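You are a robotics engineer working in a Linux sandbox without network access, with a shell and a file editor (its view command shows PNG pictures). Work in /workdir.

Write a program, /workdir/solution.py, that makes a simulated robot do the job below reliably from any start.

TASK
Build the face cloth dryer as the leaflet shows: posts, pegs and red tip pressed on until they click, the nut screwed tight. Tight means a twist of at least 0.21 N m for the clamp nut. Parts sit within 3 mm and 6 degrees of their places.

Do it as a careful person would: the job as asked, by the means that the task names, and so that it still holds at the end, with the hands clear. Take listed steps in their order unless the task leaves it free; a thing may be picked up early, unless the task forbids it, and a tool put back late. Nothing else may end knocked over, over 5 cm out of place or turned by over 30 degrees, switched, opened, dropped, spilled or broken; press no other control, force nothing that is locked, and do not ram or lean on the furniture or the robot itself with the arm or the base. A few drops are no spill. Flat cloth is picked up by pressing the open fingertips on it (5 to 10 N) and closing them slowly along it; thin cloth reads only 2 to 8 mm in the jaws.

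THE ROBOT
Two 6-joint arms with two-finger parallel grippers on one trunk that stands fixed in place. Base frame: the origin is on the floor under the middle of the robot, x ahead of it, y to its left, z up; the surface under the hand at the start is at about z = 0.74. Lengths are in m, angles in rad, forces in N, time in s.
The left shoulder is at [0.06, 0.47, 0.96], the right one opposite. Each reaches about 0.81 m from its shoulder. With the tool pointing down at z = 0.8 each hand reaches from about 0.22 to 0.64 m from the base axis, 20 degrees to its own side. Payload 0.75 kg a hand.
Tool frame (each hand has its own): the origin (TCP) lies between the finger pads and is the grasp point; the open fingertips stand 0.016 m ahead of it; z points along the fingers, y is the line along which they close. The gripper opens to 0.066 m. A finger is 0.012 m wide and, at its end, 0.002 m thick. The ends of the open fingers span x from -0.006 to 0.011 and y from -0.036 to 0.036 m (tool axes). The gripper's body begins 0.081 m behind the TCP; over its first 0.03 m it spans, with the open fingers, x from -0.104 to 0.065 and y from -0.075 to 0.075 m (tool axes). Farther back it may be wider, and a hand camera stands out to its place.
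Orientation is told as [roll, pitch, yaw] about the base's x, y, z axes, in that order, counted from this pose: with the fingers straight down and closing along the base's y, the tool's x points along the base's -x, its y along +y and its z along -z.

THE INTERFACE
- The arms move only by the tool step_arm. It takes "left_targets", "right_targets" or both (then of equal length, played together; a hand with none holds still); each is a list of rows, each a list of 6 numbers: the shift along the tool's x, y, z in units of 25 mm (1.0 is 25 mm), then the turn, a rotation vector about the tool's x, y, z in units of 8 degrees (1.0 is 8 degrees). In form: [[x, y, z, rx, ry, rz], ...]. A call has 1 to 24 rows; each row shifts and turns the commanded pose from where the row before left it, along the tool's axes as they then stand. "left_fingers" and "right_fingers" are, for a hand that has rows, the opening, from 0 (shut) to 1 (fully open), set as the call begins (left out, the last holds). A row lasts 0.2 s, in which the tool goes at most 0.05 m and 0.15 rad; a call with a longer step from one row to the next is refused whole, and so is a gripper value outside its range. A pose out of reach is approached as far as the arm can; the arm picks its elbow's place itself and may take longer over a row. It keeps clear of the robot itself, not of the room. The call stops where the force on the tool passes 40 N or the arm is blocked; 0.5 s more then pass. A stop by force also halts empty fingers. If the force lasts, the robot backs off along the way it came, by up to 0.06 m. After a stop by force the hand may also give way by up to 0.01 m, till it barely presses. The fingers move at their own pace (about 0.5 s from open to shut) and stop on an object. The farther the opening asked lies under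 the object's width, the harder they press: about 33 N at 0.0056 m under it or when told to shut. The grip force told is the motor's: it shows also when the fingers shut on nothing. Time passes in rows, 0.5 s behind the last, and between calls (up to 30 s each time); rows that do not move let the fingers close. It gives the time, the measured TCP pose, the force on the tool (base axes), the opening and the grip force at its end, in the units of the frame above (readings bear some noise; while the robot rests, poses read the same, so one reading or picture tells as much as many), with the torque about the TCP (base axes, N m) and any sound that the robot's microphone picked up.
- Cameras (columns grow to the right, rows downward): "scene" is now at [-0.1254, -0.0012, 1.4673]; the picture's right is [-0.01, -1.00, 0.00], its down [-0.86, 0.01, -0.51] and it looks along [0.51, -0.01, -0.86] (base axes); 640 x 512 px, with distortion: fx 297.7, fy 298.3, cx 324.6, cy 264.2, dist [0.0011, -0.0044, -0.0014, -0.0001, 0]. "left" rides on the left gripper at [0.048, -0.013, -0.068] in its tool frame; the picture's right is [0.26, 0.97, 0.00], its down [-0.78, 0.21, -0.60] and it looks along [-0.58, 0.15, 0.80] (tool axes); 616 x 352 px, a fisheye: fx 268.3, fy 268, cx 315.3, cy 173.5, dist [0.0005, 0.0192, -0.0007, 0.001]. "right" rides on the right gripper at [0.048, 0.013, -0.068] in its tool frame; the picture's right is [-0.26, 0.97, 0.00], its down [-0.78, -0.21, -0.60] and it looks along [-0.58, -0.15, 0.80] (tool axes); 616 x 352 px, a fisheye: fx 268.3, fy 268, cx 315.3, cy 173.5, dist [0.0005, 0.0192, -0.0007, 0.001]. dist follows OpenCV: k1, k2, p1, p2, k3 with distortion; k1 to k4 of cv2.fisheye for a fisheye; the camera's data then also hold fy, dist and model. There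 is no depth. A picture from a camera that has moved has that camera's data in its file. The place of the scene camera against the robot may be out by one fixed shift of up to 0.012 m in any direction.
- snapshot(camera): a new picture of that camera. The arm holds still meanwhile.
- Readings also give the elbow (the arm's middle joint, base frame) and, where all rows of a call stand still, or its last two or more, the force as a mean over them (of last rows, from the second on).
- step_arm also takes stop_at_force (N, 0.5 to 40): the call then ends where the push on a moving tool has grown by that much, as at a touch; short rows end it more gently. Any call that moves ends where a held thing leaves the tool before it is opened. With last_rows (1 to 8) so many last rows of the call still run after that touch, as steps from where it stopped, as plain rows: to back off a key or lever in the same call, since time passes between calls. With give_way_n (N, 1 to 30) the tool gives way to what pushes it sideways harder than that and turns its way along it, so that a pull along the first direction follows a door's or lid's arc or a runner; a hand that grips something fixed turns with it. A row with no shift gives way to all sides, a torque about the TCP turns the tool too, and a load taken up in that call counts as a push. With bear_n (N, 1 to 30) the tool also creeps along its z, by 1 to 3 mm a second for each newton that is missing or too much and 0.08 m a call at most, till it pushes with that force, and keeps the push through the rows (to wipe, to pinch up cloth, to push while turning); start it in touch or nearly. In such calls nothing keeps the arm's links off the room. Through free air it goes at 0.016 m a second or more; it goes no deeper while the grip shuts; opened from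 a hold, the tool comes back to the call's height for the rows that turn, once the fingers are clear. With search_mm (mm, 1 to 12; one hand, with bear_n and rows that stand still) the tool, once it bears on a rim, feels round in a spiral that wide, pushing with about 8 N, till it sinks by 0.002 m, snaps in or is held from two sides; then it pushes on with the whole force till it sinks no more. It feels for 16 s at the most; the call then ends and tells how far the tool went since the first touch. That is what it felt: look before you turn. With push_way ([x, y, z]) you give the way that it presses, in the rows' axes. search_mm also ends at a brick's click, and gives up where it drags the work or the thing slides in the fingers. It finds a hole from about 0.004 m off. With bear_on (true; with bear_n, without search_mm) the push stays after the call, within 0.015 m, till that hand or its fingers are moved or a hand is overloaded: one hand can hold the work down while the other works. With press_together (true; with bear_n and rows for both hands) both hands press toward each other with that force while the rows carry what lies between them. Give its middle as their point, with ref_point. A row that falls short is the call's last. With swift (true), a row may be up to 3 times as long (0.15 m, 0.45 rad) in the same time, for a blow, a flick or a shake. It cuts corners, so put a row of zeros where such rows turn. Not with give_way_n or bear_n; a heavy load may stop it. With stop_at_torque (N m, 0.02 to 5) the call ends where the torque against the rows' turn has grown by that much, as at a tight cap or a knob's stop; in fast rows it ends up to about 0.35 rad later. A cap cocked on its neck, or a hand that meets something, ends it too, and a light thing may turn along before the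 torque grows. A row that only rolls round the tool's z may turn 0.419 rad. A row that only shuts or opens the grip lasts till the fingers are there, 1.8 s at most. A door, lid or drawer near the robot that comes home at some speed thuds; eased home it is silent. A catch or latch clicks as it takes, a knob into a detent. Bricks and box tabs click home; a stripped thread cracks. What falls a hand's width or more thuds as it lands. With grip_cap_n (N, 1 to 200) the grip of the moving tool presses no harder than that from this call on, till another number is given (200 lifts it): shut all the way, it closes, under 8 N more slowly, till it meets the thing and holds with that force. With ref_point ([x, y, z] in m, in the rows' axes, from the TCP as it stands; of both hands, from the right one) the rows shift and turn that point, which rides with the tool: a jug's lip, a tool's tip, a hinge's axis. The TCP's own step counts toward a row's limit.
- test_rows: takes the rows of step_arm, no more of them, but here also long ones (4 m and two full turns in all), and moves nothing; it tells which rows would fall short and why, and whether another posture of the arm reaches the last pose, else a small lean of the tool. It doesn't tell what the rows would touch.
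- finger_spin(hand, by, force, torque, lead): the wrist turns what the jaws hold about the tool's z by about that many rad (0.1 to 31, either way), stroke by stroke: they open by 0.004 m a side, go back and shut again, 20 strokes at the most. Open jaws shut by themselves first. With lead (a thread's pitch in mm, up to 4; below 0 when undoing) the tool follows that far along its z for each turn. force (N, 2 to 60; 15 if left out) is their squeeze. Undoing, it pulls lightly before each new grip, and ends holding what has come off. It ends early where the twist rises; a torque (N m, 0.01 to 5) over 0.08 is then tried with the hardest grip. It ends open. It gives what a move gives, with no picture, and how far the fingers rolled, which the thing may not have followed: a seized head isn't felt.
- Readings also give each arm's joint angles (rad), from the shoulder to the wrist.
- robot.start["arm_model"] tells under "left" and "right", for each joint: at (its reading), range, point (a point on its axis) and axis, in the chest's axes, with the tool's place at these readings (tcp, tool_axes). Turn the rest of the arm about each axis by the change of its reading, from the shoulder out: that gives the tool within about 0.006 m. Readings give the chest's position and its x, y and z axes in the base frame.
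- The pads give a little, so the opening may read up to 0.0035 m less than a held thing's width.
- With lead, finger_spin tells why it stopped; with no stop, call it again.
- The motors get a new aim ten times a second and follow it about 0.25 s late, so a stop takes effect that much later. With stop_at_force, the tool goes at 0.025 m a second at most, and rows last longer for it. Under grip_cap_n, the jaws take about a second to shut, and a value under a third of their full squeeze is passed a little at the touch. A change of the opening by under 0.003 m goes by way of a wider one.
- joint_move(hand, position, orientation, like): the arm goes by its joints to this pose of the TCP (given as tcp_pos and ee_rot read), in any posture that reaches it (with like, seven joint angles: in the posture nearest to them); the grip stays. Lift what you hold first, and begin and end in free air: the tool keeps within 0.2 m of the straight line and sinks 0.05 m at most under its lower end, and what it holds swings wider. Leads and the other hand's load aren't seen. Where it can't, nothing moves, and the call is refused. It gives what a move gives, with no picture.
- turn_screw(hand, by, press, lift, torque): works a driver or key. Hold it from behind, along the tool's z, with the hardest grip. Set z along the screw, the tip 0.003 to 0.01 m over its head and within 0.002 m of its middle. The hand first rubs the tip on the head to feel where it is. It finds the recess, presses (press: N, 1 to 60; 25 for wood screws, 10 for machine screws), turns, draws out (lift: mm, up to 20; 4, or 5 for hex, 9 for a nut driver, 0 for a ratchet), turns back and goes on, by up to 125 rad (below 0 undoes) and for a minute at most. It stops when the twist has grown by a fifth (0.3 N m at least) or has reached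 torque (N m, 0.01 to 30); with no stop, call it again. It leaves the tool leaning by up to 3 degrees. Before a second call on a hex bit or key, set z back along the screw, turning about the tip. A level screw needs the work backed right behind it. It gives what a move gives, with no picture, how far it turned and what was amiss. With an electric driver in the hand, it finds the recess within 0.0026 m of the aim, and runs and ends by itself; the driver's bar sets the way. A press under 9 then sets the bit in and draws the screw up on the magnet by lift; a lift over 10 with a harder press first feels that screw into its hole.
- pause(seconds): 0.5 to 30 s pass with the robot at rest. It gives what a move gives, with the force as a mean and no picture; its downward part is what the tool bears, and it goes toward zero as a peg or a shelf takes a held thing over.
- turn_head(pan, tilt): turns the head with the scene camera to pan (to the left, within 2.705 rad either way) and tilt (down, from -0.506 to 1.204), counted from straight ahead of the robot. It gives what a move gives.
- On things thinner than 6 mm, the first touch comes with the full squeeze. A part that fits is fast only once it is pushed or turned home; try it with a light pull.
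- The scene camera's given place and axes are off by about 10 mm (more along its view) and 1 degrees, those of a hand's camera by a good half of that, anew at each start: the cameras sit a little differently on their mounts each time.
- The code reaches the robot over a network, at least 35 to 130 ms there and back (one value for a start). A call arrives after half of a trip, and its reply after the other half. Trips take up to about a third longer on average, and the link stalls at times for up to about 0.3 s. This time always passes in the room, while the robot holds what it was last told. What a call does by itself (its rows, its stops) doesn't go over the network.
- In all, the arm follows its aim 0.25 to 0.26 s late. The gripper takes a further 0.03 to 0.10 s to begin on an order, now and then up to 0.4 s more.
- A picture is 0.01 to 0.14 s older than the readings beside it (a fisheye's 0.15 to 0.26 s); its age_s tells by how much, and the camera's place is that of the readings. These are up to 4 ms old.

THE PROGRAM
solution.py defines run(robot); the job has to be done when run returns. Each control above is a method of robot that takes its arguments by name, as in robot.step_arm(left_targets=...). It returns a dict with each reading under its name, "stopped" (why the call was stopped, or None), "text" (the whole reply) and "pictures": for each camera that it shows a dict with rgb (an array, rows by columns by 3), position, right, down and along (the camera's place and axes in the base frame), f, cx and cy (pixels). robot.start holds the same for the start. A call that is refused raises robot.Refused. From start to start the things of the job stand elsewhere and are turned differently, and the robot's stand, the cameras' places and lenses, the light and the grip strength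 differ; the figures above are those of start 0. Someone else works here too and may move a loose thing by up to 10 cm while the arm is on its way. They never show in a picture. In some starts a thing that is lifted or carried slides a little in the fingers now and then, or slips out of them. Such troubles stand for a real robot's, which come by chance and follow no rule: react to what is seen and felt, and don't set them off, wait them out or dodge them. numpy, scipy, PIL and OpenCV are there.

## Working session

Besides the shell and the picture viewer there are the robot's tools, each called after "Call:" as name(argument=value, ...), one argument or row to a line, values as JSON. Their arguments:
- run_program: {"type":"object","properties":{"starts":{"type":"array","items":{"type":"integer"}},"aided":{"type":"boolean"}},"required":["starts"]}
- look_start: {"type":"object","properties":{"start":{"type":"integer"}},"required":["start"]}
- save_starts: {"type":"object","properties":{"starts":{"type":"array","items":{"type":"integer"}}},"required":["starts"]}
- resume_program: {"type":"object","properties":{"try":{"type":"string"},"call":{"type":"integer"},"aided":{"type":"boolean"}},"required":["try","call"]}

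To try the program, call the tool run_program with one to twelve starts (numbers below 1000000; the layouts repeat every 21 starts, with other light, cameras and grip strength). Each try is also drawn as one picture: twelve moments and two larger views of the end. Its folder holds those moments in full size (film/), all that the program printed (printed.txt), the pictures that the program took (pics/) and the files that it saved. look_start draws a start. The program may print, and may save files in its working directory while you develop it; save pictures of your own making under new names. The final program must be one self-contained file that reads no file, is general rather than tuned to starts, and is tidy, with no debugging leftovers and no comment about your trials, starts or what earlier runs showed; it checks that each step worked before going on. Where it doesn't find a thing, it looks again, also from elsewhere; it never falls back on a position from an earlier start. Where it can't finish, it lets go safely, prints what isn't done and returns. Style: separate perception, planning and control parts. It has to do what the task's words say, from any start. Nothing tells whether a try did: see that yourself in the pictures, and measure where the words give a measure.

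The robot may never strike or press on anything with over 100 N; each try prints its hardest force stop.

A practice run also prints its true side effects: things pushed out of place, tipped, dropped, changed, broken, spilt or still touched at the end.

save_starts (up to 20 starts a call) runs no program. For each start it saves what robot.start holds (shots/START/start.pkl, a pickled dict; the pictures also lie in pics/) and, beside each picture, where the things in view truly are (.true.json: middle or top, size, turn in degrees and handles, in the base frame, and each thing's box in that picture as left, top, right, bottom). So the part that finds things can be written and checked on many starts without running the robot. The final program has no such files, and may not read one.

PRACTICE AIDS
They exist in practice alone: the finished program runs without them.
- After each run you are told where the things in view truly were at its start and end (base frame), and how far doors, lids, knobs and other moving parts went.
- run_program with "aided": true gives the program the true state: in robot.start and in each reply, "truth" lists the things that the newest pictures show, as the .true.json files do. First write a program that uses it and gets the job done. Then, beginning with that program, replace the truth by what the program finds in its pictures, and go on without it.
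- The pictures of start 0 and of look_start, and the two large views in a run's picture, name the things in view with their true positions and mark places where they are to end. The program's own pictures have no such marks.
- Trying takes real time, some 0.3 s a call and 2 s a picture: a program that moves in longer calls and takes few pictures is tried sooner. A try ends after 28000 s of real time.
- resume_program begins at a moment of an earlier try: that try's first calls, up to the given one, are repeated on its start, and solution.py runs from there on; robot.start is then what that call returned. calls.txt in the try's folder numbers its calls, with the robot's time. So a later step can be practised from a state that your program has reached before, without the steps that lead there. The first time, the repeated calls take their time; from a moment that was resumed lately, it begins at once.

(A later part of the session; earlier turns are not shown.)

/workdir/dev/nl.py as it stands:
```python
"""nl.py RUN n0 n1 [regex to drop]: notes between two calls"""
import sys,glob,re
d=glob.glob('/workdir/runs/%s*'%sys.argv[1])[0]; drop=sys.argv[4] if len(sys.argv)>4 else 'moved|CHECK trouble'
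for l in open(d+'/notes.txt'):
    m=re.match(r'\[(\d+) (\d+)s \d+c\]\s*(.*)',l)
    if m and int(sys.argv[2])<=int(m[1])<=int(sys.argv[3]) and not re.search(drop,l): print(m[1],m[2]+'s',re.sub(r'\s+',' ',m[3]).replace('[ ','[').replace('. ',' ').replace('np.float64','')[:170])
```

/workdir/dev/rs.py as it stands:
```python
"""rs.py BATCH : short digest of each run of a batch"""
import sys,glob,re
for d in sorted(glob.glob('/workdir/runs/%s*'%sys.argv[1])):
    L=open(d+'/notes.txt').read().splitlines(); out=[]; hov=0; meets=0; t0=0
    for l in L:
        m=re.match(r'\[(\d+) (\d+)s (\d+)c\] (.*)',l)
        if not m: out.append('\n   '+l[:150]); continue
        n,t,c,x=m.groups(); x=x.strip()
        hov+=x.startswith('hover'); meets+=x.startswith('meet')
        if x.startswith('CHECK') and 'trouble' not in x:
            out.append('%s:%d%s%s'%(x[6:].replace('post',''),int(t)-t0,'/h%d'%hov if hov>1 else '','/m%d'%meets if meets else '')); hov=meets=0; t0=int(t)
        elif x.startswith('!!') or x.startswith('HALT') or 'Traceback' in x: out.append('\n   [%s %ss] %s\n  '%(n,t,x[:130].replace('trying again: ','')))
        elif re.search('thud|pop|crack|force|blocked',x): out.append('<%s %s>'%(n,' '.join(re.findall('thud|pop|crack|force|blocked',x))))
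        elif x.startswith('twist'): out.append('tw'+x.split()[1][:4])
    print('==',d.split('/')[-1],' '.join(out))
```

Call:
run_program(
  starts=[40,43,44,45,46,47,48,49,54,57],
)

```text
start 40: the program ran to its end; ended at 1536 s after 845 calls; force stops 0; side effects: dryer arm0 on the floor; dryer peg4 on the floor; picture: runs/032_start40/film.png
truly, at the start (base frame, m): dryer foot middle [0.593, -0.015, 0.758], turned -90.0 degrees; drip dish middle [0.711, 0.346, 0.757], turned 117.0 degrees; arm hub middle [0.702, 0.145, 0.765], turned -80.0 degrees; dryer arm middle [0.39, -0.256, 0.748], turned 92.0 degrees; dryer arm middle [0.485, -0.252, 0.766], turned -90.0 degrees; dryer arm middle [0.569, -0.085, 0.757], turned 55.0 degrees; dryer arm middle [0.528, -0.353, 0.753], turned -163.0 degrees; dryer arm middle [0.641, -0.252, 0.766], turned -90.0 degrees; dryer arm middle [0.531, -0.164, 0.751], turned -43.0 degrees; hub cover middle [0.415, 0.252, 0.756], turned -139.0 degrees; short post middle [0.518, 0.385, 0.814], turned -90.0 degrees; post coupler middle [0.455, 0.072, 0.759], turned -171.0 degrees; threaded post middle [0.518, 0.325, 0.829], turned -90.0 degrees; hanging peg middle [0.518, -0.285, 0.755], turned 147.0 degrees; hanging peg middle [0.713, -0.329, 0.755], turned -167.0 degrees; hanging peg middle [0.466, -0.423, 0.755], turned -84.0 degrees
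truly, at the end (base frame, m): dryer foot middle [0.422, -0.1, 0.758], turned -88.0 degrees; drip dish middle [0.422, -0.1, 0.761], turned 98.0 degrees; arm hub middle [0.421, -0.1, 1.002], turned -148.0 degrees; dryer arm middle [0.424, -0.176, 1.005], turned -88.0 degrees; dryer arm middle [0.486, -0.061, 1.005], turned 32.0 degrees; dryer arm middle [0.355, -0.064, 1.005], turned 152.0 degrees; dryer arm middle [0.357, -0.14, 1.005], turned -148.0 degrees; dryer arm middle [0.419, -0.025, 1.005], turned 92.0 degrees; hub cover middle [0.651, -0.533, 0.748], turned 29.0 degrees; short post middle [0.422, -0.1, 0.821], turned -146.0 degrees; post coupler middle [0.421, -0.1, 0.89], turned 154.0 degrees; threaded post middle [0.421, -0.1, 0.973], turned 152.0 degrees; hanging peg middle [0.472, -0.292, 0.755], turned 148.0 degrees; hanging peg middle [0.607, -0.342, 0.755], turned -161.0 degrees; hanging peg middle [0.422, -0.431, 0.755], turned -83.0 degrees; hanging peg middle [0.589, -0.44, 0.755], turned -82.0 degrees
open: [('arm', 1), ('cover', 1)]

start 43: the program ran to its end; ended at 1491 s after 853 calls; force stops 0; side effects: dryer arm0 on the floor; picture: runs/032_start43/film.png
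truly, at the start (base frame, m): dryer foot middle [0.544, 0.009, 0.758], turned 3.0 degrees; drip dish middle [0.59, 0.368, 0.757], turned 177.0 degrees; arm hub middle [0.351, 0.292, 0.766], turned -178.0 degrees; dryer arm middle [0.413, -0.464, 0.748], turned 2.0 degrees; dryer arm middle [0.476, -0.164, 0.745], turned -173.0 degrees; dryer arm middle [0.646, -0.257, 0.745], turned -85.0 degrees; dryer arm middle [0.536, -0.345, 0.753], turned 138.0 degrees; dryer arm middle [0.683, 0.106, 0.745], turned -80.0 degrees; dryer arm middle [0.569, -0.253, 0.753], turned 16.0 degrees; hub cover middle [0.385, 0.159, 0.756], turned -133.0 degrees; short post middle [0.418, 0.385, 0.814], turned -90.0 degrees; post coupler middle [0.327, -0.064, 0.759], turned 98.0 degrees; threaded post middle [0.418, 0.325, 0.829], turned -90.0 degrees; hanging peg middle [0.504, -0.207, 0.78], turned -60.0 degrees; hanging peg middle [0.359, -0.245, 0.755], turned 133.0 degrees; hanging peg middle [0.603, -0.45, 0.754], turned 25.0 degrees
truly, at the end (base frame, m): dryer foot middle [0.343, 0.069, 0.758], turned 4.0 degrees; drip dish middle [0.343, 0.07, 0.761], turned 125.0 degrees; arm hub middle [0.343, 0.069, 1.002], turned 120.0 degrees; dryer arm middle [0.381, 0.004, 1.005], turned -60.0 degrees; dryer arm middle [0.381, 0.135, 1.005], turned 60.0 degrees; dryer arm middle [0.305, 0.135, 1.005], turned 120.0 degrees; dryer arm middle [0.306, 0.004, 1.005], turned -120.0 degrees; dryer arm middle [0.268, 0.069, 1.005], turned -180.0 degrees; hub cover middle [0.474, 0.299, 0.756], turned -105.0 degrees; short post middle [0.343, 0.069, 0.821], turned -57.0 degrees; post coupler middle [0.343, 0.069, 0.89], turned 122.0 degrees; threaded post middle [0.343, 0.069, 0.973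], turned 62.0 degrees; hanging peg middle [0.504, -0.207, 0.78], turned -60.0 degrees; hanging peg middle [0.359, -0.244, 0.755], turned 133.0 degrees; hanging peg middle [0.604, -0.45, 0.754], turned 25.0 degrees; hanging peg middle [0.45, -0.399, 0.755], turned -1.0 degrees
open: [('arm', 1), ('cover', 1)]

start 44: the program ran to its end; ended at 3117 s after 1586 calls; force stops 0; side effects: none; picture: runs/032_start44/film.png
truly, at the start (base frame, m): dryer foot middle [0.493, -0.015, 0.758], turned -90.0 degrees; drip dish middle [0.627, 0.374, 0.757], turned 7.0 degrees; arm hub middle [0.662, 0.069, 0.758], turned 69.0 degrees; dryer arm middle [0.367, -0.32, 0.753], turned -81.0 degrees; dryer arm middle [0.349, -0.036, 0.745], turned -66.0 degrees; dryer arm middle [0.532, -0.345, 0.753], turned 151.0 degrees; dryer arm middle [0.462, -0.198, 0.753], turned -55.0 degrees; dryer arm middle [0.333, -0.159, 0.745], turned -178.0 degrees; dryer arm middle [0.279, -0.27, 0.745], turned -78.0 degrees; hub cover middle [0.603, 0.19, 0.756], turned 176.0 degrees; short post middle [0.418, 0.385, 0.814], turned -90.0 degrees; post coupler middle [0.281, 0.248, 0.759], turned 131.0 degrees; threaded post middle [0.418, 0.325, 0.829], turned -90.0 degrees; hanging peg middle [0.499, -0.423, 0.755], turned 74.0 degrees; hanging peg middle [0.471, -0.151, 0.747], turned 29.0 degrees; hanging peg middle [0.617, -0.276, 0.755], turned -131.0 degrees
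truly, at the end (base frame, m): dryer foot middle [0.493, -0.015, 0.758], turned -90.0 degrees; drip dish middle [0.493, -0.014, 0.761], turned -29.0 degrees; arm hub middle [0.493, -0.015, 1.002], turned 92.0 degrees; dryer arm middle [0.49, 0.061, 1.005], turned 92.0 degrees; dryer arm middle [0.496, -0.09, 1.005], turned -88.0 degrees; dryer arm middle [0.429, -0.055, 1.005], turned -148.0 degrees; dryer arm middle [0.557, 0.026, 1.005], turned 32.0 degrees; dryer arm middle [0.426, 0.02, 1.005], turned 152.0 degrees; dryer arm middle [0.56, -0.05, 1.005], turned -28.0 degrees; hub cover middle [0.493, -0.016, 1.023], turned 131.0 degrees; short post middle [0.493, -0.015, 0.821], turned -30.0 degrees; post coupler middle [0.493, -0.015, 0.89], turned -30.0 degrees; threaded post middle [0.493, -0.015, 0.973], turned 90.0 degrees; hanging peg middle [0.499, -0.423, 0.755], turned 74.0 degrees; hanging peg middle [0.471, -0.151, 0.747], turned 29.0 degrees; hanging peg middle [0.617, -0.276, 0.755], turned -132.0 degrees
open: [('nut', 1), ('red tip', 1)]

start 45: the program ran to its end; ended at 2458 s after 1402 calls; force stops 0; side effects: none; picture: runs/032_start45/film.png
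truly, at the start (base frame, m): dryer foot middle [0.512, -0.068, 0.758], turned -89.0 degrees; drip dish middle [0.542, 0.365, 0.757], turned 140.0 degrees; arm hub middle [0.64, 0.087, 0.763], turned -152.0 degrees; dryer arm middle [0.298, -0.425, 0.751], turned -128.0 degrees; dryer arm middle [0.444, -0.306, 0.753], turned -119.0 degrees; dryer arm middle [0.347, -0.115, 0.745], turned -125.0 degrees; dryer arm middle [0.643, -0.395, 0.748], turned -81.0 degrees; dryer arm middle [0.599, -0.254, 0.766], turned -156.0 degrees; dryer arm middle [0.336, -0.207, 0.75], turned 50.0 degrees; hub cover middle [0.41, 0.08, 0.753], turned -5.0 degrees; short post middle [0.418, 0.335, 0.814], turned -90.0 degrees; post coupler middle [0.287, 0.088, 0.759], turned -39.0 degrees; threaded post middle [0.418, 0.275, 0.829], turned -90.0 degrees; hanging peg middle [0.355, -0.474, 0.755], turned -125.0 degrees; hanging peg middle [0.271, -0.369, 0.747], turned -51.0 degrees; hanging peg middle [0.548, -0.473, 0.755], turned -40.0 degrees
truly, at the end (base frame, m): dryer foot middle [0.347, -0.096, 0.758], turned -91.0 degrees; drip dish middle [0.347, -0.097, 0.761], turned 0.0 degrees; arm hub middle [0.347, -0.096, 1.002], turned 144.0 degrees; dryer arm middle [0.355, -0.021, 1.007], turned 84.0 degrees; dryer arm middle [0.286, -0.052, 1.007], turned 144.0 degrees; dryer arm middle [0.278, -0.126, 1.007], turned -157.0 degrees; dryer arm middle [0.416, -0.066, 1.007], turned 24.0 degrees; dryer arm middle [0.339, -0.171, 1.007], turned -96.0 degrees; dryer arm middle [0.407, -0.14, 1.007], turned -36.0 degrees; hub cover middle [0.346, -0.096, 1.022], turned 42.0 degrees; short post middle [0.347, -0.096, 0.821], turned -34.0 degrees; post coupler middle [0.347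, -0.096, 0.89], turned -93.0 degrees; threaded post middle [0.347, -0.096, 0.973], turned 146.0 degrees; hanging peg middle [0.242, -0.019, 1.011], turned 144.0 degrees; hanging peg middle [0.875, 0.051, 0.747], turned -106.0 degrees; hanging peg middle [0.227, -0.147, 1.011], turned -155.0 degrees
open: [('peg', 1)]

start 46: the program ran to its end; ended at 2195 s after 1364 calls; force stops 0; side effects: none; picture: runs/032_start46/film.png
truly, at the start (base frame, m): dryer foot middle [0.51, -0.103, 0.758], turned -88.0 degrees; drip dish middle [0.596, 0.273, 0.757], turned -176.0 degrees; arm hub middle [0.604, 0.056, 0.766], turned 157.0 degrees; dryer arm middle [0.345, -0.135, 0.745], turned 107.0 degrees; dryer arm middle [0.304, -0.319, 0.753], turned -37.0 degrees; dryer arm middle [0.522, -0.521, 0.753], turned -79.0 degrees; dryer arm middle [0.288, -0.45, 0.745], turned -80.0 degrees; dryer arm middle [0.343, -0.371, 0.753], turned 3.0 degrees; dryer arm middle [0.44, -0.253, 0.745], turned -154.0 degrees; hub cover middle [0.331, 0.0, 0.748], turned 123.0 degrees; short post middle [0.418, 0.285, 0.814], turned -90.0 degrees; post coupler middle [0.322, 0.375, 0.759], turned 121.0 degrees; threaded post middle [0.418, 0.225, 0.829], turned -90.0 degrees; hanging peg middle [0.27, -0.167, 0.747], turned -39.0 degrees; hanging peg middle [0.357, -0.528, 0.755], turned 76.0 degrees; hanging peg middle [0.545, -0.448, 0.755], turned 82.0 degrees
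truly, at the end (base frame, m): dryer foot middle [0.35, -0.094, 0.758], turned -91.0 degrees; drip dish middle [0.351, -0.094, 0.761], turned 136.0 degrees; arm hub middle [0.35, -0.094, 1.002], turned 148.0 degrees; dryer arm middle [0.413, -0.134, 1.007], turned -33.0 degrees; dryer arm middle [0.283, -0.127, 1.007], turned -154.0 degrees; dryer arm middle [0.353, -0.019, 1.007], turned 89.0 degrees; dryer arm middle [0.417, -0.06, 1.007], turned 26.0 degrees; dryer arm middle [0.346, -0.168, 1.007], turned -94.0 degrees; dryer arm middle [0.286, -0.054, 1.007], turned 148.0 degrees; hub cover middle [0.35, -0.093, 1.022], turned 114.0 degrees; short post middle [0.35, -0.094, 0.821], turned -31.0 degrees; post coupler middle [0.35, -0.094, 0.89], turned -92.0 degrees; threaded post middle [0.35, -0.094, 0.973], turned 148.0 degrees; hanging peg middle [0.354, 0.036, 1.01], turned 89.0 degrees; hanging peg middle [0.343, -0.223, 1.011], turned -92.0 degrees; hanging peg middle [0.234, -0.152, 1.012], turned -152.0 degrees
open: []

start 47: the program ran to its end; ended at 1986 s after 1242 calls; force stops 0; side effects: none; picture: runs/032_start47/film.png
truly, at the start (base frame, m): dryer foot middle [0.521, -0.012, 0.758], turned 98.0 degrees; drip dish middle [0.563, 0.342, 0.757], turned -91.0 degrees; arm hub middle [0.631, 0.198, 0.766], turned -89.0 degrees; dryer arm middle [0.579, -0.329, 0.753], turned -89.0 degrees; dryer arm middle [0.597, -0.206, 0.766], turned 136.0 degrees; dryer arm middle [0.341, 0.024, 0.745], turned 11.0 degrees; dryer arm middle [0.314, -0.26, 0.753], turned 173.0 degrees; dryer arm middle [0.505, -0.135, 0.745], turned -169.0 degrees; dryer arm middle [0.417, -0.272, 0.753], turned 66.0 degrees; hub cover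 middle [0.369, 0.156, 0.756], turned 111.0 degrees; short post middle [0.439, 0.388, 0.814], turned -91.0 degrees; post coupler middle [0.474, 0.466, 0.759], turned -178.0 degrees; threaded post middle [0.438, 0.328, 0.829], turned -91.0 degrees; hanging peg middle [0.357, -0.117, 0.747], turned 142.0 degrees; hanging peg middle [0.547, -0.455, 0.752], turned 35.0 degrees; hanging peg middle [0.474, -0.379, 0.78], turned 60.0 degrees
truly, at the end (base frame, m): dryer foot middle [0.328, 0.075, 0.758], turned 99.0 degrees; drip dish middle [0.328, 0.075, 0.761], turned -132.0 degrees; arm hub middle [0.328, 0.075, 1.002], turned -85.0 degrees; dryer arm middle [0.397, 0.044, 1.007], turned -24.0 degrees; dryer arm middle [0.335, 0.0, 1.007], turned -85.0 degrees; dryer arm middle [0.39, 0.119, 1.007], turned 35.0 degrees; dryer arm middle [0.26, 0.106, 1.007], turned 155.0 degrees; dryer arm middle [0.321, 0.15, 1.007], turned 95.0 degrees; dryer arm middle [0.267, 0.031, 1.007], turned -145.0 degrees; hub cover middle [0.328, 0.076, 1.022], turned 66.0 degrees; short post middle [0.328, 0.075, 0.821], turned -82.0 degrees; post coupler middle [0.328, 0.075, 0.89], turned 97.0 degrees; threaded post middle [0.328, 0.075, 0.973], turned 157.0 degrees; hanging peg middle [0.211, 0.13, 1.011], turned 155.0 degrees; hanging peg middle [0.316, 0.205, 1.011], turned 95.0 degrees; hanging peg middle [0.434, 0.15, 1.011], turned 36.0 degrees
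open: []

start 48: the program ran to its end; ended at 2440 s after 1462 calls; force stops 1, the hardest at 40 N; side effects: dryer peg5 on the floor; picture: runs/032_start48/film.png
truly, at the start (base frame, m): dryer foot middle [0.454, 0.017, 0.758], turned -92.0 degrees; drip dish middle [0.599, 0.412, 0.757], turned -92.0 degrees; arm hub middle [0.636, 0.016, 0.758], turned 139.0 degrees; dryer arm middle [0.333, -0.252, 0.766], turned -90.0 degrees; dryer arm middle [0.309, 0.0, 0.745], turned 73.0 degrees; dryer arm middle [0.424, -0.244, 0.753], turned -176.0 degrees; dryer arm middle [0.325, -0.125, 0.745], turned 90.0 degrees; dryer arm middle [0.512, -0.153, 0.748], turned 24.0 degrees; dryer arm middle [0.593, -0.252, 0.766], turned -90.0 degrees; hub cover middle [0.501, 0.201, 0.756], turned -94.0 degrees; short post middle [0.427, 0.42, 0.814], turned -91.0 degrees; post coupler middle [0.554, 0.303, 0.767], turned 30.0 degrees; threaded post middle [0.426, 0.36, 0.829], turned -91.0 degrees; hanging peg middle [0.623, -0.36, 0.753], turned 138.0 degrees; hanging peg middle [0.29, -0.441, 0.75], turned 42.0 degrees; hanging peg middle [0.412, -0.462, 0.75], turned -51.0 degrees
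truly, at the end (base frame, m): dryer foot middle [0.362, 0.101, 0.758], turned -93.0 degrees; drip dish middle [0.362, 0.101, 0.761], turned -136.0 degrees; arm hub middle [0.362, 0.101, 1.002], turned -155.0 degrees; dryer arm middle [0.355, 0.026, 1.007], turned -95.0 degrees; dryer arm middle [0.43, 0.132, 1.007], turned 24.0 degrees; dryer arm middle [0.294, 0.069, 1.007], turned -155.0 degrees; dryer arm middle [0.3, 0.145, 1.007], turned 145.0 degrees; dryer arm middle [0.423, 0.058, 1.007], turned -35.0 degrees; dryer arm middle [0.368, 0.176, 1.007], turned 85.0 degrees; hub cover middle [0.362, 0.101, 1.022], turned 67.0 degrees; short post middle [0.362, 0.101, 0.821], turned -92.0 degrees; post coupler middle [0.362, 0.101, 0.89], turned 25.0 degrees; threaded post middle [0.362, 0.101, 0.973], turned 85.0 degrees; hanging peg middle [0.35, -0.028, 1.01], turned -95.0 degrees; hanging peg middle [0.244, 0.046, 1.01], turned -155.0 degrees; hanging peg middle [0.256, 0.176, 1.01], turned 144.0 degrees
open: [('peg', 1)]

start 49: the program ran to its end; ended at 2643 s after 1444 calls; force stops 0; side effects: none; picture: runs/032_start49/film.png
truly, at the start (base frame, m): dryer foot middle [0.554, -0.036, 0.758], turned -176.0 degrees; drip dish middle [0.625, 0.318, 0.757], turned -115.0 degrees; arm hub middle [0.668, 0.14, 0.766], turned 142.0 degrees; dryer arm middle [0.588, -0.177, 0.745], turned 11.0 degrees; dryer arm middle [0.369, -0.171, 0.745], turned 7.0 degrees; dryer arm middle [0.536, -0.495, 0.753], turned -40.0 degrees; dryer arm middle [0.414, -0.306, 0.753], turned 176.0 degrees; dryer arm middle [0.525, -0.3, 0.753], turned -8.0 degrees; dryer arm middle [0.478, -0.467, 0.753], turned -76.0 degrees; hub cover middle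 [0.527, 0.114, 0.756], turned 91.0 degrees; short post middle [0.482, 0.332, 0.814], turned -89.0 degrees; post coupler middle [0.424, 0.131, 0.767], turned 93.0 degrees; threaded post middle [0.484, 0.272, 0.829], turned -89.0 degrees; hanging peg middle [0.381, -0.522, 0.75], turned 148.0 degrees; hanging peg middle [0.321, -0.496, 0.749], turned -80.0 degrees; hanging peg middle [0.62, -0.234, 0.755], turned -36.0 degrees
truly, at the end (base frame, m): dryer foot middle [0.405, -0.142, 0.758], turned -178.0 degrees; drip dish middle [0.405, -0.142, 0.761], turned -88.0 degrees; arm hub middle [0.404, -0.142, 1.002], turned 123.0 degrees; dryer arm middle [0.363, -0.079, 1.007], turned 123.0 degrees; dryer arm middle [0.329, -0.146, 1.007], turned -177.0 degrees; dryer arm middle [0.479, -0.137, 1.007], turned 4.0 degrees; dryer arm middle [0.37, -0.209, 1.007], turned -117.0 degrees; dryer arm middle [0.445, -0.205, 1.007], turned -57.0 degrees; dryer arm middle [0.438, -0.075, 1.007], turned 63.0 degrees; hub cover middle [0.404, -0.141, 1.022], turned 80.0 degrees; short post middle [0.405, -0.142, 0.821], turned -57.0 degrees; post coupler middle [0.405, -0.142, 0.89], turned 65.0 degrees; threaded post middle [0.405, -0.142, 0.973], turned -176.0 degrees; hanging peg middle [0.332, -0.034, 1.01], turned 125.0 degrees; hanging peg middle [0.463, -0.026, 1.012], turned 64.0 degrees; hanging peg middle [0.462, -0.269, 0.747], turned -97.0 degrees
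open: [('peg', 1)]

start 54: the program ran to its end; ended at 2311 s after 1387 calls; force stops 0; side effects: none; picture: runs/032_start54/film.png
truly, at the start (base frame, m): dryer foot middle [0.585, -0.04, 0.758], turned -19.0 degrees; drip dish middle [0.69, 0.293, 0.757], turned -175.0 degrees; arm hub middle [0.71, 0.145, 0.766], turned -161.0 degrees; dryer arm middle [0.424, -0.15, 0.745], turned -82.0 degrees; dryer arm middle [0.542, -0.18, 0.745], turned -6.0 degrees; dryer arm middle [0.376, -0.473, 0.748], turned -27.0 degrees; dryer arm middle [0.431, -0.394, 0.753], turned -167.0 degrees; dryer arm middle [0.537, -0.283, 0.766], turned 88.0 degrees; dryer arm middle [0.631, -0.311, 0.753], turned -20.0 degrees; hub cover middle [0.519, 0.148, 0.756], turned 36.0 degrees; short post middle [0.526, 0.323, 0.814], turned -88.0 degrees; post coupler middle [0.407, 0.104, 0.764], turned -102.0 degrees; threaded post middle [0.528, 0.263, 0.829], turned -88.0 degrees; hanging peg middle [0.475, -0.213, 0.747], turned 108.0 degrees; hanging peg middle [0.507, -0.487, 0.755], turned -27.0 degrees; hanging peg middle [0.756, -0.536, 0.747], turned 170.0 degrees
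truly, at the end (base frame, m): dryer foot middle [0.442, -0.144, 0.758], turned -9.0 degrees; drip dish middle [0.442, -0.143, 0.761], turned 38.0 degrees; arm hub middle [0.442, -0.144, 1.002], turned -131.0 degrees; dryer arm middle [0.368, -0.129, 1.007], turned 169.0 degrees; dryer arm middle [0.392, -0.2, 1.007], turned -132.0 degrees; dryer arm middle [0.492, -0.087, 1.007], turned 48.0 degrees; dryer arm middle [0.418, -0.072, 1.007], turned 109.0 degrees; dryer arm middle [0.465, -0.215, 1.007], turned -72.0 degrees; dryer arm middle [0.516, -0.159, 1.007], turned -11.0 degrees; hub cover middle [0.442, -0.143, 1.022], turned -33.0 degrees; short post middle [0.442, -0.144, 0.821], turned -129.0 degrees; post coupler middle [0.442, -0.144, 0.89], turned 171.0 degrees; threaded post middle [0.442, -0.144, 0.973], turned -130.0 degrees; hanging peg middle [0.356, -0.241, 1.011], turned -132.0 degrees; hanging peg middle [0.482, -0.267, 1.011], turned -72.0 degrees; hanging peg middle [0.529, -0.047, 1.011], turned 48.0 degrees
open: []

start 57: the program ran to its end; ended at 2211 s after 1381 calls; force stops 0; side effects: none; picture: runs/032_start57/film.png
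truly, at the start (base frame, m): dryer foot middle [0.585, -0.027, 0.758], turned -80.0 degrees; drip dish middle [0.619, 0.375, 0.757], turned 84.0 degrees; arm hub middle [0.643, 0.232, 0.766], turned -86.0 degrees; dryer arm middle [0.47, -0.379, 0.753], turned 177.0 degrees; dryer arm middle [0.504, -0.47, 0.753], turned -4.0 degrees; dryer arm middle [0.678, -0.243, 0.745], turned 104.0 degrees; dryer arm middle [0.379, -0.256, 0.766], turned 92.0 degrees; dryer arm middle [0.441, -0.266, 0.766], turned 45.0 degrees; dryer arm middle [0.691, -0.379, 0.745], turned -81.0 degrees; hub cover middle [0.351, 0.213, 0.756], turned -69.0 degrees; short post middle [0.468, 0.335, 0.814], turned -90.0 degrees; post coupler middle [0.433, 0.043, 0.759], turned 167.0 degrees; threaded post middle [0.468, 0.275, 0.829], turned -90.0 degrees; hanging peg middle [0.425, -0.118, 0.747], turned 150.0 degrees; hanging peg middle [0.412, -0.174, 0.747], turned 141.0 degrees; hanging peg middle [0.452, -0.334, 0.78], turned 164.0 degrees
truly, at the end (base frame, m): dryer foot middle [0.4, -0.143, 0.758], turned -81.0 degrees; drip dish middle [0.4, -0.143, 0.761], turned 98.0 degrees; arm hub middle [0.4, -0.143, 1.002], turned -83.0 degrees; dryer arm middle [0.33, -0.115, 1.007], turned 158.0 degrees; dryer arm middle [0.339, -0.188, 1.007], turned -143.0 degrees; dryer arm middle [0.46, -0.098, 1.007], turned 37.0 degrees; dryer arm middle [0.408, -0.217, 1.007], turned -84.0 degrees; dryer arm middle [0.468, -0.173, 1.007], turned -24.0 degrees; dryer arm middle [0.39, -0.068, 1.007], turned 97.0 degrees; hub cover middle [0.399, -0.143, 1.022], turned 104.0 degrees; short post middle [0.4, -0.143, 0.821], turned -142.0 degrees; post coupler middle [0.4, -0.143, 0.89],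 turned 158.0 degrees; threaded post middle [0.4, -0.143, 0.973], turned -22.0 degrees; hanging peg middle [0.295, -0.221, 1.011], turned -142.0 degrees; hanging peg middle [0.504, -0.064, 1.011], turned 38.0 degrees; hanging peg middle [0.279, -0.094, 1.01], turned 158.0 degrees
open: []
```

```bash
cd /workdir/dev; python rs.py 032 | grep -v '^ *$' | cut -c1-230
```

```text
== 032_start40 survey:89 <191 thud thud> <192 thud> foot:379 dish1:53 short1:42 coupler1:44 threaded1:37 hub1:70/h2 
   [411 723s] !! the arm is not where it was seen
   arm1:135 arm2:56 arm3:55 arm4:90/m1 arm5:99/m2 
   [655 1149s] !! no arm is to be found
   [693 1230s] !! no arm is to be found
   [723 1292s] !! no arm is to be found
   [761 1359s] !! no arm is to be found
   [792 1425s] !! no arm is to be found
   [845 1536s] !! no arm is to be found
   [845 1536s] !! not done: arm (1 to go), cover (1 to go), nut (1 to go), red tip (1 to go), peg (6 to go)
== 032_start43 survey:82 foot:140 dish1:55 short1:51 coupler1:43 threaded1:58 hub1:116/h3 arm1:53 arm2:70/m1 <464 thud> <465 thud thud thud> 
   [467 776s] !! the arm is not on its seat
   arm3:331/h3/m4 arm4:87/m1 arm5:90/m2 
   [685 1176s] !! no arm is to be found
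   [723 1246s] !! no arm is to be found
   [757 1309s] !! no arm is to be found
   [787 1368s] !! no arm is to be found
   [820 1430s] !! no arm is to be found
   [853 1491s] !! no arm is to be found
   [853 1491s] !! not done: arm (1 to go), cover (1 to go), nut (1 to go), red tip (1 to go), peg (6 to go)
== 032_start44 survey:84 foot:182 dish1:45 short1:41 coupler1:34 threaded1:41 hub1:54 arm1:52 arm2:48 
   [340 591s] !! the arm is not where it was seen
   arm3:142/m1 
   [447 783s] !! the hands cannot meet to pass the arm
   [465 821s] !! the fingers missed the arm
   [483 849s] !! the fingers missed the arm
   [506 904s] !! the arm is not seen in the left hand
   arm4:309/m9 
   [599 1052s] !! the arm is not where it was seen
   arm5:179/m2 arm6:124/m3 cover1:54 
   [876 1545s] !! the nut is not where it was seen
   [897 1597s] !! the nut is not where it was seen
   [953 1715s] !! the nut is not where it was seen
   [1285 2438s] !! the nut could not be brought into a good grip
   [1585 3116s] !! the nut could not be brought into a good grip
   [1586 3116s] HALT time
== 032_start45 survey:86 foot:130 dish1:54 short1:39 coupler1:47 threaded1:49 hub1:58 arm1:57 arm2:53 
   [393 633s] !! the arm cannot be joined as it lies in the fingers
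   arm3:131/m3 
   [444 712s] !! the arm is not where it was seen
   arm4:142/m2 arm5:94/m2 arm6:99/m2 cover1:54 tw0.24 tw0.24 tw0.28 tw0.23 tw0.28 tw0.29 tw0.26 tw0.30 tw0.30 tw0.31 tw0.26 tw0.36 nut1:252 redtip1:57 peg1:54 peg2:48 
   [982 1561s] !! a view is left out: there is no free way for the right arm
   peg3:107/m1 <1029 thud thud> 
   [1029 1661s] !! the peg slipped out of the left hand
   peg4:239/m3 peg5:73/m1 
   [1181 1923s] !! no peg is to be found
   [1235 2047s] !! no peg is to be found
   [1265 2107s] !! no peg is to be found
   [1306 2197s] !! a view is left out: there is no free way for the right arm
   [1306 2197s] !! no peg is to be found
   [1340 2291s] !! a view is left out: there is no free way for the left arm
   [1354 2358s] !! no peg is to be found
   [1402 2458s] !! no peg is to be found
   [1402 2458s] !! not done: peg (1 to go)
== 032_start46 survey:90 foot:211 dish1:57 short1:36 coupler1:48 threaded1:44 hub1:51 arm1:75/h2 arm2:52 <432 thud> 
   [432 689s] !! the arm slipped out of the right hand
   arm3:161/m2 
   [531 867s] !! the fingers missed the arm
   [536 875s] !! the arm is not seen in the right hand
   arm4:145/m5 arm5:130/h2/m2 arm6:121/m2 cover1:55 tw0.16 tw0.22 tw0.22 tw0.24 tw0.24 tw0.22 tw0.24 tw0.25 tw0.23 tw0.29 tw0.27 tw0.30 tw0.23 tw0.33 tw0.25 tw0.30 tw0.28 tw0.26 tw0.30 tw0.32 tw0.22 tw0.34 nut1:272 redtip1:50 peg1
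   [1212 1959s] !! the peg cannot be joined as it lies in the fingers
   [1235 1992s] !! the hands cannot meet to pass the peg
   peg5:186/m6 peg6:92/m2 
   [1364 2195s] !! the dryer is built
== 032_start47 survey:86 foot:104 dish1:56 short1:36 coupler1:53 threaded1:36 hub1:73/h2 arm1:53 arm2:49 arm3:66/m1 arm4:64/m1 arm5:66/m1 
   [516 764s] !! the arm is not where it was seen
   arm6:170/m2 cover1:63 tw0.32 tw0.26 tw0.27 tw0.26 tw0.30 tw0.25 tw0.33 tw0.26 tw0.28 tw0.30 tw0.30 tw0.28 tw0.32 tw0.30 tw0.30 tw0.34 nut1:268 redtip1:72 
   [885 1334s] !! the fingers missed the peg
   [893 1386s] !! a view is left out: there is no free way for the left arm
   peg1:186/m1 peg2:102/m1 peg3:67/m1 peg4:47 peg5:96/m2 
   [1194 1911s] !! the hands cannot meet to pass the peg
   peg6:160/m5 
   [1242 1986s] !! the dryer is built
== 032_start48 survey:150 foot:59 dish1:51 short1:43 coupler1:34 threaded1:40 hub1:70/h2 arm1:47 arm2:56 arm3:49 
   [396 639s] !! the fingers missed the arm
   <411 thud> 
   [411 670s] !! the arm slipped out of the left hand
   arm4:220/m3 arm5:73/m1 
   [534 892s] !! no arm is to be found
   <694 force> 
   [699 1177s] !! the arm cannot be joined as it lies in the fingers
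   [699 1177s] !! the hands cannot meet to pass the arm
   [699 1177s] !! the hands cannot meet to pass the arm
   [699 1177s] !! the hands cannot meet to pass the arm
   arm6:351/h5/m1 cover1:64 tw0.26 tw0.22 tw0.30 tw0.27 tw0.25 tw0.26 tw0.32 tw0.22 tw0.30 tw0.29 tw0.26 tw0.31 tw0.27 tw0.32 tw0.27 tw0.32 tw0.28 tw0.34 nut1:252 redtip1:48 peg1:57 peg2:76 
   [1095 1784s] !! the peg slipped out of the left hand
   <1101 thud thud thud thud> peg3:227/m2 peg4:66/m1 peg5:74/m1 
   [1295 2107s] !! no peg is to be found
   [1332 2188s] !! no peg is to be found
   [1366 2255s] !! no peg is to be found
   [1395 2317s] !! no peg is to be found
   [1431 2381s] !! no peg is to be found
   [1462 2440s] !! no peg is to be found
   [1462 2440s] !! not done: peg (1 to go)
== 032_start49 survey:84 foot:217 dish1:65 short1:46 coupler1:52 threaded1:40 hub1:86/h2 arm1:58 arm2:53 arm3:51 
   [474 803s] !! the hands cannot meet to pass the arm
   [498 841s] !! the fingers missed the arm
   [508 857s] !! the fingers missed the arm
   arm4:166/m6 
   [571 967s] !! the hands cannot meet to pass the arm
   arm5:150/h2/m4 arm6:96/m2 cover1:68 tw0.23 tw0.26 tw0.27 tw0.31 tw0.30 tw0.23 tw0.32 tw0.28 tw0.26 tw0.31 tw0.31 tw0.27 tw0.39 nut1:326 redtip1:58 peg1:46 peg2:59 peg3:76/m1 
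   [1076 1806s] !! the peg is not where it was seen
   peg4:147/m2 peg5:95/m2 
   [1221 2059s] !! the peg slipped out of the right hand
   [1338 2325s] !! there is no free way for the right arm
   [1339 2325s] !! there is no free way for the right arm
   [1340 2325s] !! there is no free way for the right arm
   [1384 2512s] !! the peg is not where it was seen
   [1440 2636s] !! the peg is not where it was seen
   [1444 2643s] !! not done: peg (1 to go)
== 032_start54 survey:92 foot:474 dish1:83 short1:43 coupler1:55 threaded1:48 hub1:65 arm1:64 arm2:53 arm3:44 
   [593 1030s] !! the arm is not where it was seen
   arm4:95 arm5:101/m2 arm6:127/m2 cover1:61 tw0.30 tw0.31 tw0.25 tw0.33 tw0.26 tw0.29 tw0.31 tw0.21 tw0.33 tw0.32 tw0.30 nut1:269 redtip1:50 peg1:88/m2 peg2:68 peg3:90/m1 peg4:96/m2 peg5:112/m2 peg6:120/m3 
   [1387 2311s] !! the dryer is built
== 032_start57 survey:90 
   [172 313s] !! the foot is not where it was seen
   foot:328 dish1:68 short1:44 coupler1:51 threaded1:47 hub1:63 
   [424 700s] !! the arm is not where it was seen
   arm1:108 arm2:62 arm3:56 
   [571 936s] !! the fingers missed the arm
   arm4:135/m4 arm5:91/m2 arm6:108/m2 cover1:61 tw0.29 tw0.27 tw0.25 tw0.28 tw0.29 tw0.27 tw0.28 tw0.35 tw0.25 tw0.31 tw0.30 tw0.32 nut1:262 redtip1:51 
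   [1032 1635s] !! the peg is not where it was seen
   peg1:93 peg2:49 peg3:44 peg4:111/m3 peg5:108/m2 
   [1319 2109s] !! the hands cannot meet to pass the peg
   peg6:168/m6 
   [1381 2211s] !! the dryer is built
```

```bash
cd /workdir/runs; ls -ld --time-style=full-iso 032_start*/film.png | awk '{print $7,$9}'; cd ../dev; python nl.py 032_start40 48 215 'fits|moved' | cut -c1-170
```

```text
00:00:00.000000000 032_start40/film.png
00:00:00.000000000 032_start43/film.png
00:00:00.000000000 032_start44/film.png
00:00:00.000000000 032_start45/film.png
00:00:00.000000000 032_start46/film.png
00:00:00.000000000 032_start47/film.png
00:00:00.000000000 032_start48/film.png
00:00:00.000000000 032_start49/film.png
00:00:00.000000000 032_start54/film.png
00:00:00.000000000 032_start57/film.png
49 89s CHECK survey
49 89s site [0.424 -0.093 0.74 ] from [0.606 -0.017 0.74 ] [0.671, 0.524]
49 89s tidy arm [0.581 -0.087 0.758] lane
51 124s look arm 0.80 [-0.3 -0.4 -0.1 2.4 3.9 -0.1]
56 130s grip arm right miss [0.6 -0.9 -0.7] width 9.0/9.9
64 144s tidy arm [0.543 -0.166 0.751] lane
68 150s look arm 0.74 [-0.5 -0.9 0.7 1.9 -0.9 0.3]
72 155s grip arm right miss [0.9 -0.4 -0.4] width 9.1/9.9
80 168s tidy cover [0.429 0.252 0.757] later inf
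80 168s ferry 0.85 + 0.00
82 176s look cover 0.73 [-0.2 0.5 -1.2 1.3 -0 1.4]
87 182s grip cover left miss [0.1 -0.9 0 ] width 36.9/36.4
95 198s tidy cover [0.458 -0.116 0.746] lane
100 210s look cover 0.70 [0.9 -2.4 0.5 0.7 -0.5 1.5]
103 214s grip cover right miss [-0.2 0.1 0.2] width 37.3/36.4
111 227s tidy nut [0.421 0.37 0.755] later inf
111 227s ferry 0.50 + 0.00
115 237s look nut 0.78 [-0.7 -2.2 1 -1.6 -2.5 -0.5]
120 243s grip nut left miss [0.2 -0.5 -0.4] width 31.1/31.0
131 258s tidy nut [0.447 -0.104 0.745] lane
134 267s look nut 0.81 [1.1 -4.2 -0.6 -0.9 3.7 -0.5]
138 272s grip nut right miss [-0 0.7 0.3] width 30.5/31.0
146 284s tidy peg [0.673 -0.168 0.747] later 3.7
150 292s look peg 0.73 [-0.1 -1.4 -0.3 -1.6 0.2 -0.6]
154 298s grip peg right miss [-0.3 0.8 -0.8] width 10.2/11.0
166 314s look peg 0.81 [0.6 0.2 -0.2 -1.1 1.8 -1.5]
166 314s drag peg [0.724 -0.332 0.755] [-0.053 -0.014 0 ] [0.183 0.981 1.082 0.073 0.472 0.112]
169 319s pressed [0.8 0.3 0.8 0.1 -0.4 -0.1]
170 322s dragged [-59.3 -15 -10.5 -0.2 1 -0 ]
173 327s dryer [-0.1 0.1 -0 -0 0 0 ] 0.8937303715465709 ((0.8991800179826842), 355)
173 327s board board 0.0012792276732522811 ((0.7696926254253382), 486) ((0.7635734668683224), 486)
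173 327s board rack 0.00959257873902375 ((0.8181904766033615), 1449) ((0.5098061975373407), 1449)
173 327s search ['peg'] [0.557 -0.479] [0.837 -0.199]
187 361s look peg 0.74 [1 0.9 1 1.4 1.6 0.6]
187 361s drag peg [0.718 -0.333 0.755] [-0.09 0 0 ] [0.093 1.109 0.855 0.584 0.739 -0.404]
190 365s pressed [0.8 -1.4 -1.4 0.1 -0.3 -0.4]
191 370s step_arm ['heard: thud, thud']
191 370s dragged [-90.4 -3.2 -2.9 0.1 0.1 -0.4]
192 371s step_arm ['heard: thud']
194 375s dryer [-0 0.1 -0 -0 0 -0.1] 0.8972384691491118 ((0.8978105103843534), 355)
194 375s board board 0.0012715027374238796 ((0.7678410838677988), 486) ((0.7912055586748862), 486)
194 375s board rack 0.045655288685388706 ((0.8188374437706856), 1449) ((0.34255054140950725), 1449)
```

```bash
cd /workdir/dev; for x in "45 1010 1032" "46 415 434" "48 385 413" "48 1075 1103" "49 1195 1223"; do set -- $x; echo "=== $1"; python nl.py 032_start$1 $2 $3 'fits|moved' | cut -c1-170; done
```

```text
=== 45
1010 1634s look peg 0.69 [-0.3 0.3 0.8 0.1 1.3 0.2]
1014 1639s grip peg right miss [0.8 0.4 1.1] width 10.1/11.0
1015 1641s direct inf handover 1.78
1021 1652s meet peg 0.69 [1.4 0.6 -0.2 -1.1 0.9 -1.2]
1028 1660s grip peg left miss [0.2 -1.9 -2.8] width 29.1/30.3
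1029 1661s step_arm ['heard: thud, thud', 'stopped in row 1 (left hand): the held thing left the tool; the commanded pose is now the measured one']
1029 1661s CHECK trouble1029
1029 1661s !! trying again: the peg slipped out of the left hand
=== 46
416 660s joint [0.6 0.83] [-1.9 0.9 -0.6 0.4 0.7 0.5] astray [-0.3 -0.4 0.3 -0.1 1.1 -0.3]
420 664s joint [0.63 0.8 ] [0.9 -0.7 -0.5 0.2 -0.4 0.4] astray [-0.3 -1 1.1 1.4 2.5 0.7]
420 664s RESULT arm clicks 0 [-0.3 -1 1.1 1.4 2.5 0.7]
420 664s CHECK arm2
420 664s pick arm 2.58 right [[0.91, 0.33], [0.91, 0.33], [0.91, 0.33], [0.91, 0.33]]
425 674s look arm 0.69 [0.8 -0.4 1.1 0.4 0.7 0.4]
429 679s grip arm right miss [0.3 -0.1 -0.5] width 9.5/11.1
430 681s direct inf handover 2.50
432 689s step_arm ['heard: thud', 'stopped in row 10 (right hand): the held thing left the tool; the commanded pose is now the measured one']
432 689s CHECK trouble432
432 689s !! trying again: the arm slipped out of the right hand
=== 48
388 630s meet arm 0.68 [-1.8 3.1 0.7 -0.7 -0.3 0.6]
394 636s grip arm left miss [-0.4 -0.4 -0.5] width 0.1/8.6
396 639s CHECK trouble396
396 639s !! trying again: the fingers missed the arm
396 639s direct inf handover 1.87
402 653s meet arm 0.68 [5.5 5.9 4.2 -1.1 -0.3 0.4]
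406 658s grip arm left miss [-0 -0.4 -0.1] width 8.8/8.6
408 662s direct 0.39 handover 2.43
411 670s step_arm ['heard: thud', 'stopped in row 7 (left hand): the held thing left the tool; the commanded pose is now the measured one']
411 670s CHECK trouble411
411 670s !! trying again: the arm slipped out of the left hand
=== 48
1078 1757s grip peg right miss [0.7 0 -0.4] width 9.0/9.8
1079 1758s direct inf handover 1.17
1087 1772s meet peg 0.58 [9 4.2 0.6 0.6 0.1 -2.6]
1092 1778s grip peg left miss [-2.1 -2.8 -2.8] width 29.5/30.3
1094 1781s direct 0.13 handover 2.09
1095 1784s CHECK trouble1095
1095 1784s !! trying again: the peg slipped out of the left hand
1100 1793s dryer [8.7 8.6 0 -0 0 1.3] 0.3880435427455975 ((0.7601144098537845), 2981)
1100 1793s board board 0.002149635951997131 ((0.8829463281544898), 431) ((0.8344738495082937), 432)
1100 1793s board rack 0.003220376114495882 ((0.6732285506731791), 1449) ((0.6055968306573057), 1449)
1100 1793s search ['peg'] [0.392 0.171] [0.672 0.451]
1101 1799s step_arm ['heard: thud, thud, thud, thud']
=== 49
1199 2022s crown 0.64 [0.3 0.7 -0.5 -0 -0.2 -0.1]
1199 2022s joint [0.65 0.63] [-0.2 0.1 0.3 0 -0 0.5] astray [2.7 0.8 32 -0.3 0.3 0.1]
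1202 2025s crown 0.64 [0.3 -0.5 1.9 0.4 -0.4 -0.1]
1202 2025s joint [0.69 0.65] [0 1.4 0.4 0.4 0.6 0.2] astray [2 0 16.7 1 -0.7 0.3]
1204 2028s hover [-0.2 0.7 14.3 0.2 0.1 0.1] [0 0.]
1205 2029s touch [0.9 -0.3 7.9 0.1 -0.2 0.1]
1206 2032s push 4 [1.3 -1.7 4.8 -0.4 -0.5 -0.1]
1207 2035s step_arm ['heard: snap']
1207 2035s push 4 [1.8 -0.9 -1.6 0 -0.2 -0.1]
1212 2039s crown 0.63 [0.5 0.8 -0.4 0.2 -0.4 -0.3]
1212 2039s joint [0.76 0.62] [0.3 0.6 1.3 -0.3 0.5 -0.6] astray [-0 -0.1 -0.2 -0.1 -0.4 0.9]
1212 2039s RESULT peg clicks 1 [-0 -0.1 -0.2 -0.1 -0.4 0.9]
1212 2039s CHECK peg5
1212 2039s pick peg 4.60 right [[inf, 0.63], [1.81, 0.63], [1.81, 0.63], [1.81, 0.63]]
1217 2052s look peg 0.84 [-1.1 0.9 0.8 1.7 1.7 -1.7]
1220 2057s grip peg right miss [-0 -1.3 -0.9] width 23.8/15.0
1221 2059s step_arm ['stopped in row 5 (right hand): the held thing left the tool; the commanded pose is now the measured one']
1221 2059s CHECK trouble1221
1221 2059s !! trying again: the peg slipped out of the right hand
```

```bash
cd /workdir/dev; python nl.py 032_start43 425 468 | cut -c1-170; python nl.py 032_start44 45 130 'fits|moved' | cut -c1-150 | head -40; grep -n "def hub_shape" -A22 ../src/c_shapes.py
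```

```text
429 724s grip arm left miss [0.2 -1.4 -0.5] width 9.2/8.6
431 727s direct inf handover 2.02
438 735s meet arm 0.58 [0.9 1.5 2.2 1.1 0.5 2.3]
441 740s grip arm right miss [-0.2 0.3 -1.2] width 9.1/8.6
443 742s direct 0.39 handover inf
449 756s fits [0.42 0.83] [0.5 0.86]
449 756s joint [0.5 0.86] [-0.3 0.6 2.7 -0 0.2 0.4] astray [-2.5 0.3 27 0.6 1.9 -0.3]
452 758s fits [0.53 0.83] [0.47 0.84]
452 758s joint [0.53 0.83] [-0.2 -0.4 -0.1 -0.3 0.1 -0.1] astray [-0.1 0.2 23.3 -0.8 0.7 -0.1]
456 762s hover [0.6 0 18.9 -0.6 0.1 0.3] [0 0.]
457 763s touch [-0.3 -0.4 15.3 -0.6 -0.1 0.4]
458 766s push 4 [2.6 -0.4 3.3 -0.1 -1.3 -0.2]
459 769s push 4 [1.5 -0.1 -1.3 -0.2 -0.2 -0.1]
460 772s push 8 [1.4 -0.3 -1.7 -0.2 -0.1 -0.3]
463 773s fits [0.7 0.78] [0.7 0.8] [0.69 0.77]
463 773s joint [0.7 0.78] [-0.5 2.8 -0.7 1 0.8 -0.8] astray [1.1 -0.5 -1 -1.7 0.9 0.1]
464 775s step_arm ['heard: thud']
465 776s step_arm ['heard: thud, thud, thud']
467 776s fits [0.13 0.79] [0.1 0.87]
467 776s joint [0.1 0.87] [1.2 1 -0.3 0.6 -0.7 0.9] astray [1.1 -0.5 -1 -1.7 0.9 0.1]
467 776s fits [0.09 0.85] [0.06 0.88]
467 776s joint [0.09 0.85] [0.9 1.2 -0.3 0.8 -0.7 0.6] astray [-0 0 1.6 0 0 0 ]
467 776s fits [0.12 0.84] [0.08 0.85]
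467 776s joint [0.12 0.84] [0.4 0.3 0.2 0.6 -0.6 1.1] astray [-0 0 9.5 0 0 0 ]
467 776s joint [0.08 0.88] [1.1 0.7 -0.3 0.5 -0.6 1.3] astray [-0 -0 15.9 0 0 0 ]
467 776s !! trying again: the arm is not on its seat
46 118s look arm 0.72 [34.5 -90 6.4 -116.6 -48.9 -127.7]
46 118s tidy arm [0.347 -0.039 0.75 ] lane
46 118s ferry inf + 0.06
46 118s ferry inf + 0.08
46 118s ferry inf + 0.08
46 118s ferry inf + 0.09
46 118s ferry inf + 0.09
46 118s ferry inf + 0.12
46 118s ferry inf + 0.12
46 118s ferry inf + 0.12
46 118s tidy nut [0.422 0.183 0.754] later 2.3
49 146s look nut 0.87 [0.8 -0.5 0.1 0.6 -0.4 0 ]
53 150s grip nut left miss [0.4 -0.5 -0.6] width 30.8/31.0
61 160s tidy red tip [0.362 0.073 0.748] lane
64 165s look red tip 0.78 [-2 1.2 -1 1.7 3.8 0.4]
69 171s grip red tip left miss [1.1 0.4 -0.1] width 16.8/17.0
76 180s site [0.341 0.062 0.74 ] from [0.491 -0.015 0.74 ] [0.495, 0.602]
76 180s tidy arm [0.347 -0.039 0.75 ] lane
76 180s ferry inf + 0.06
76 180s ferry inf + 0.08
76 180s ferry inf + 0.08
76 180s ferry inf + 0.08
76 180s ferry inf + 0.09
76 180s ferry inf + 0.12
76 180s ferry inf + 0.12
76 180s ferry inf + 0.12
76 180s site [0.341 0.062 0.74 ] from [0.491 -0.015 0.74 ] [0.495, 0.602]
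76 180s tidy arm [0.347 -0.039 0.75 ] lane
76 180s ferry inf + 0.06
76 180s ferry inf + 0.08
76 180s ferry inf + 0.08
76 180s ferry inf + 0.08
76 180s ferry inf + 0.09
76 180s ferry inf + 0.12
76 180s ferry inf + 0.12
76 180s ferry inf + 0.12
76 180s site [0.341 0.062 0.74 ] from [0.491 -0.015 0.74 ] [0.495, 0.602]
76 180s tidy arm [0.347 -0.039 0.75 ] lane
76 180s ferry inf + 0.06
76 180s ferry inf + 0.08
41:def hub_shape():
42-    s = Shape(1.5, symmetry=6)
43-    s.cylinder(14, 20, 36)
44-    s.opening(hexagon(14.3), 36)
45-    for k in range(6):
46-        s.opening(rectangle(22.375, 33.625, -5.1, 5.1), 20, at=frame(rz(k * np.pi / 3)))
47-    s.spacing = 2.5
48-    s.cylinder(42, 0, 20)
49-    return s.done()
50-
51-
52-def cover_shape():
53-    s = Shape(1.5, symmetry=0)
54-    s.cylinder(18.3, 2.7, 16)
55-    s.circle(4.5, 16, 1, hole=True)
56-    s.spacing = 2.5
57-    s.cylinder(40, 0, 2.7)
58-    return s.done()
59-
60-
61-def nut_shape():
62-    s = Shape(1.2, symmetry=0)
63-    s.cylinder(15.5, 3.6, 13.2)
```

```bash
cd /workdir/dev; python fv.py 032_start43 449 452 463 z=380 c=3 w=150 && cp ../v/a.png ../v/b.png; python fv.py 031_start16 586 592 600 z=380 c=3 w=150; python - <<'E'
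import cv2,numpy as np
a,b=cv2.imread('/workdir/v/b.png'),cv2.imread('/workdir/v/a.png'); print(a.shape,b.shape); cv2.imwrite('/workdir/v/c.png',b)
E
```

```text
(760, 1140, 3) (1140, 1140, 3)
```

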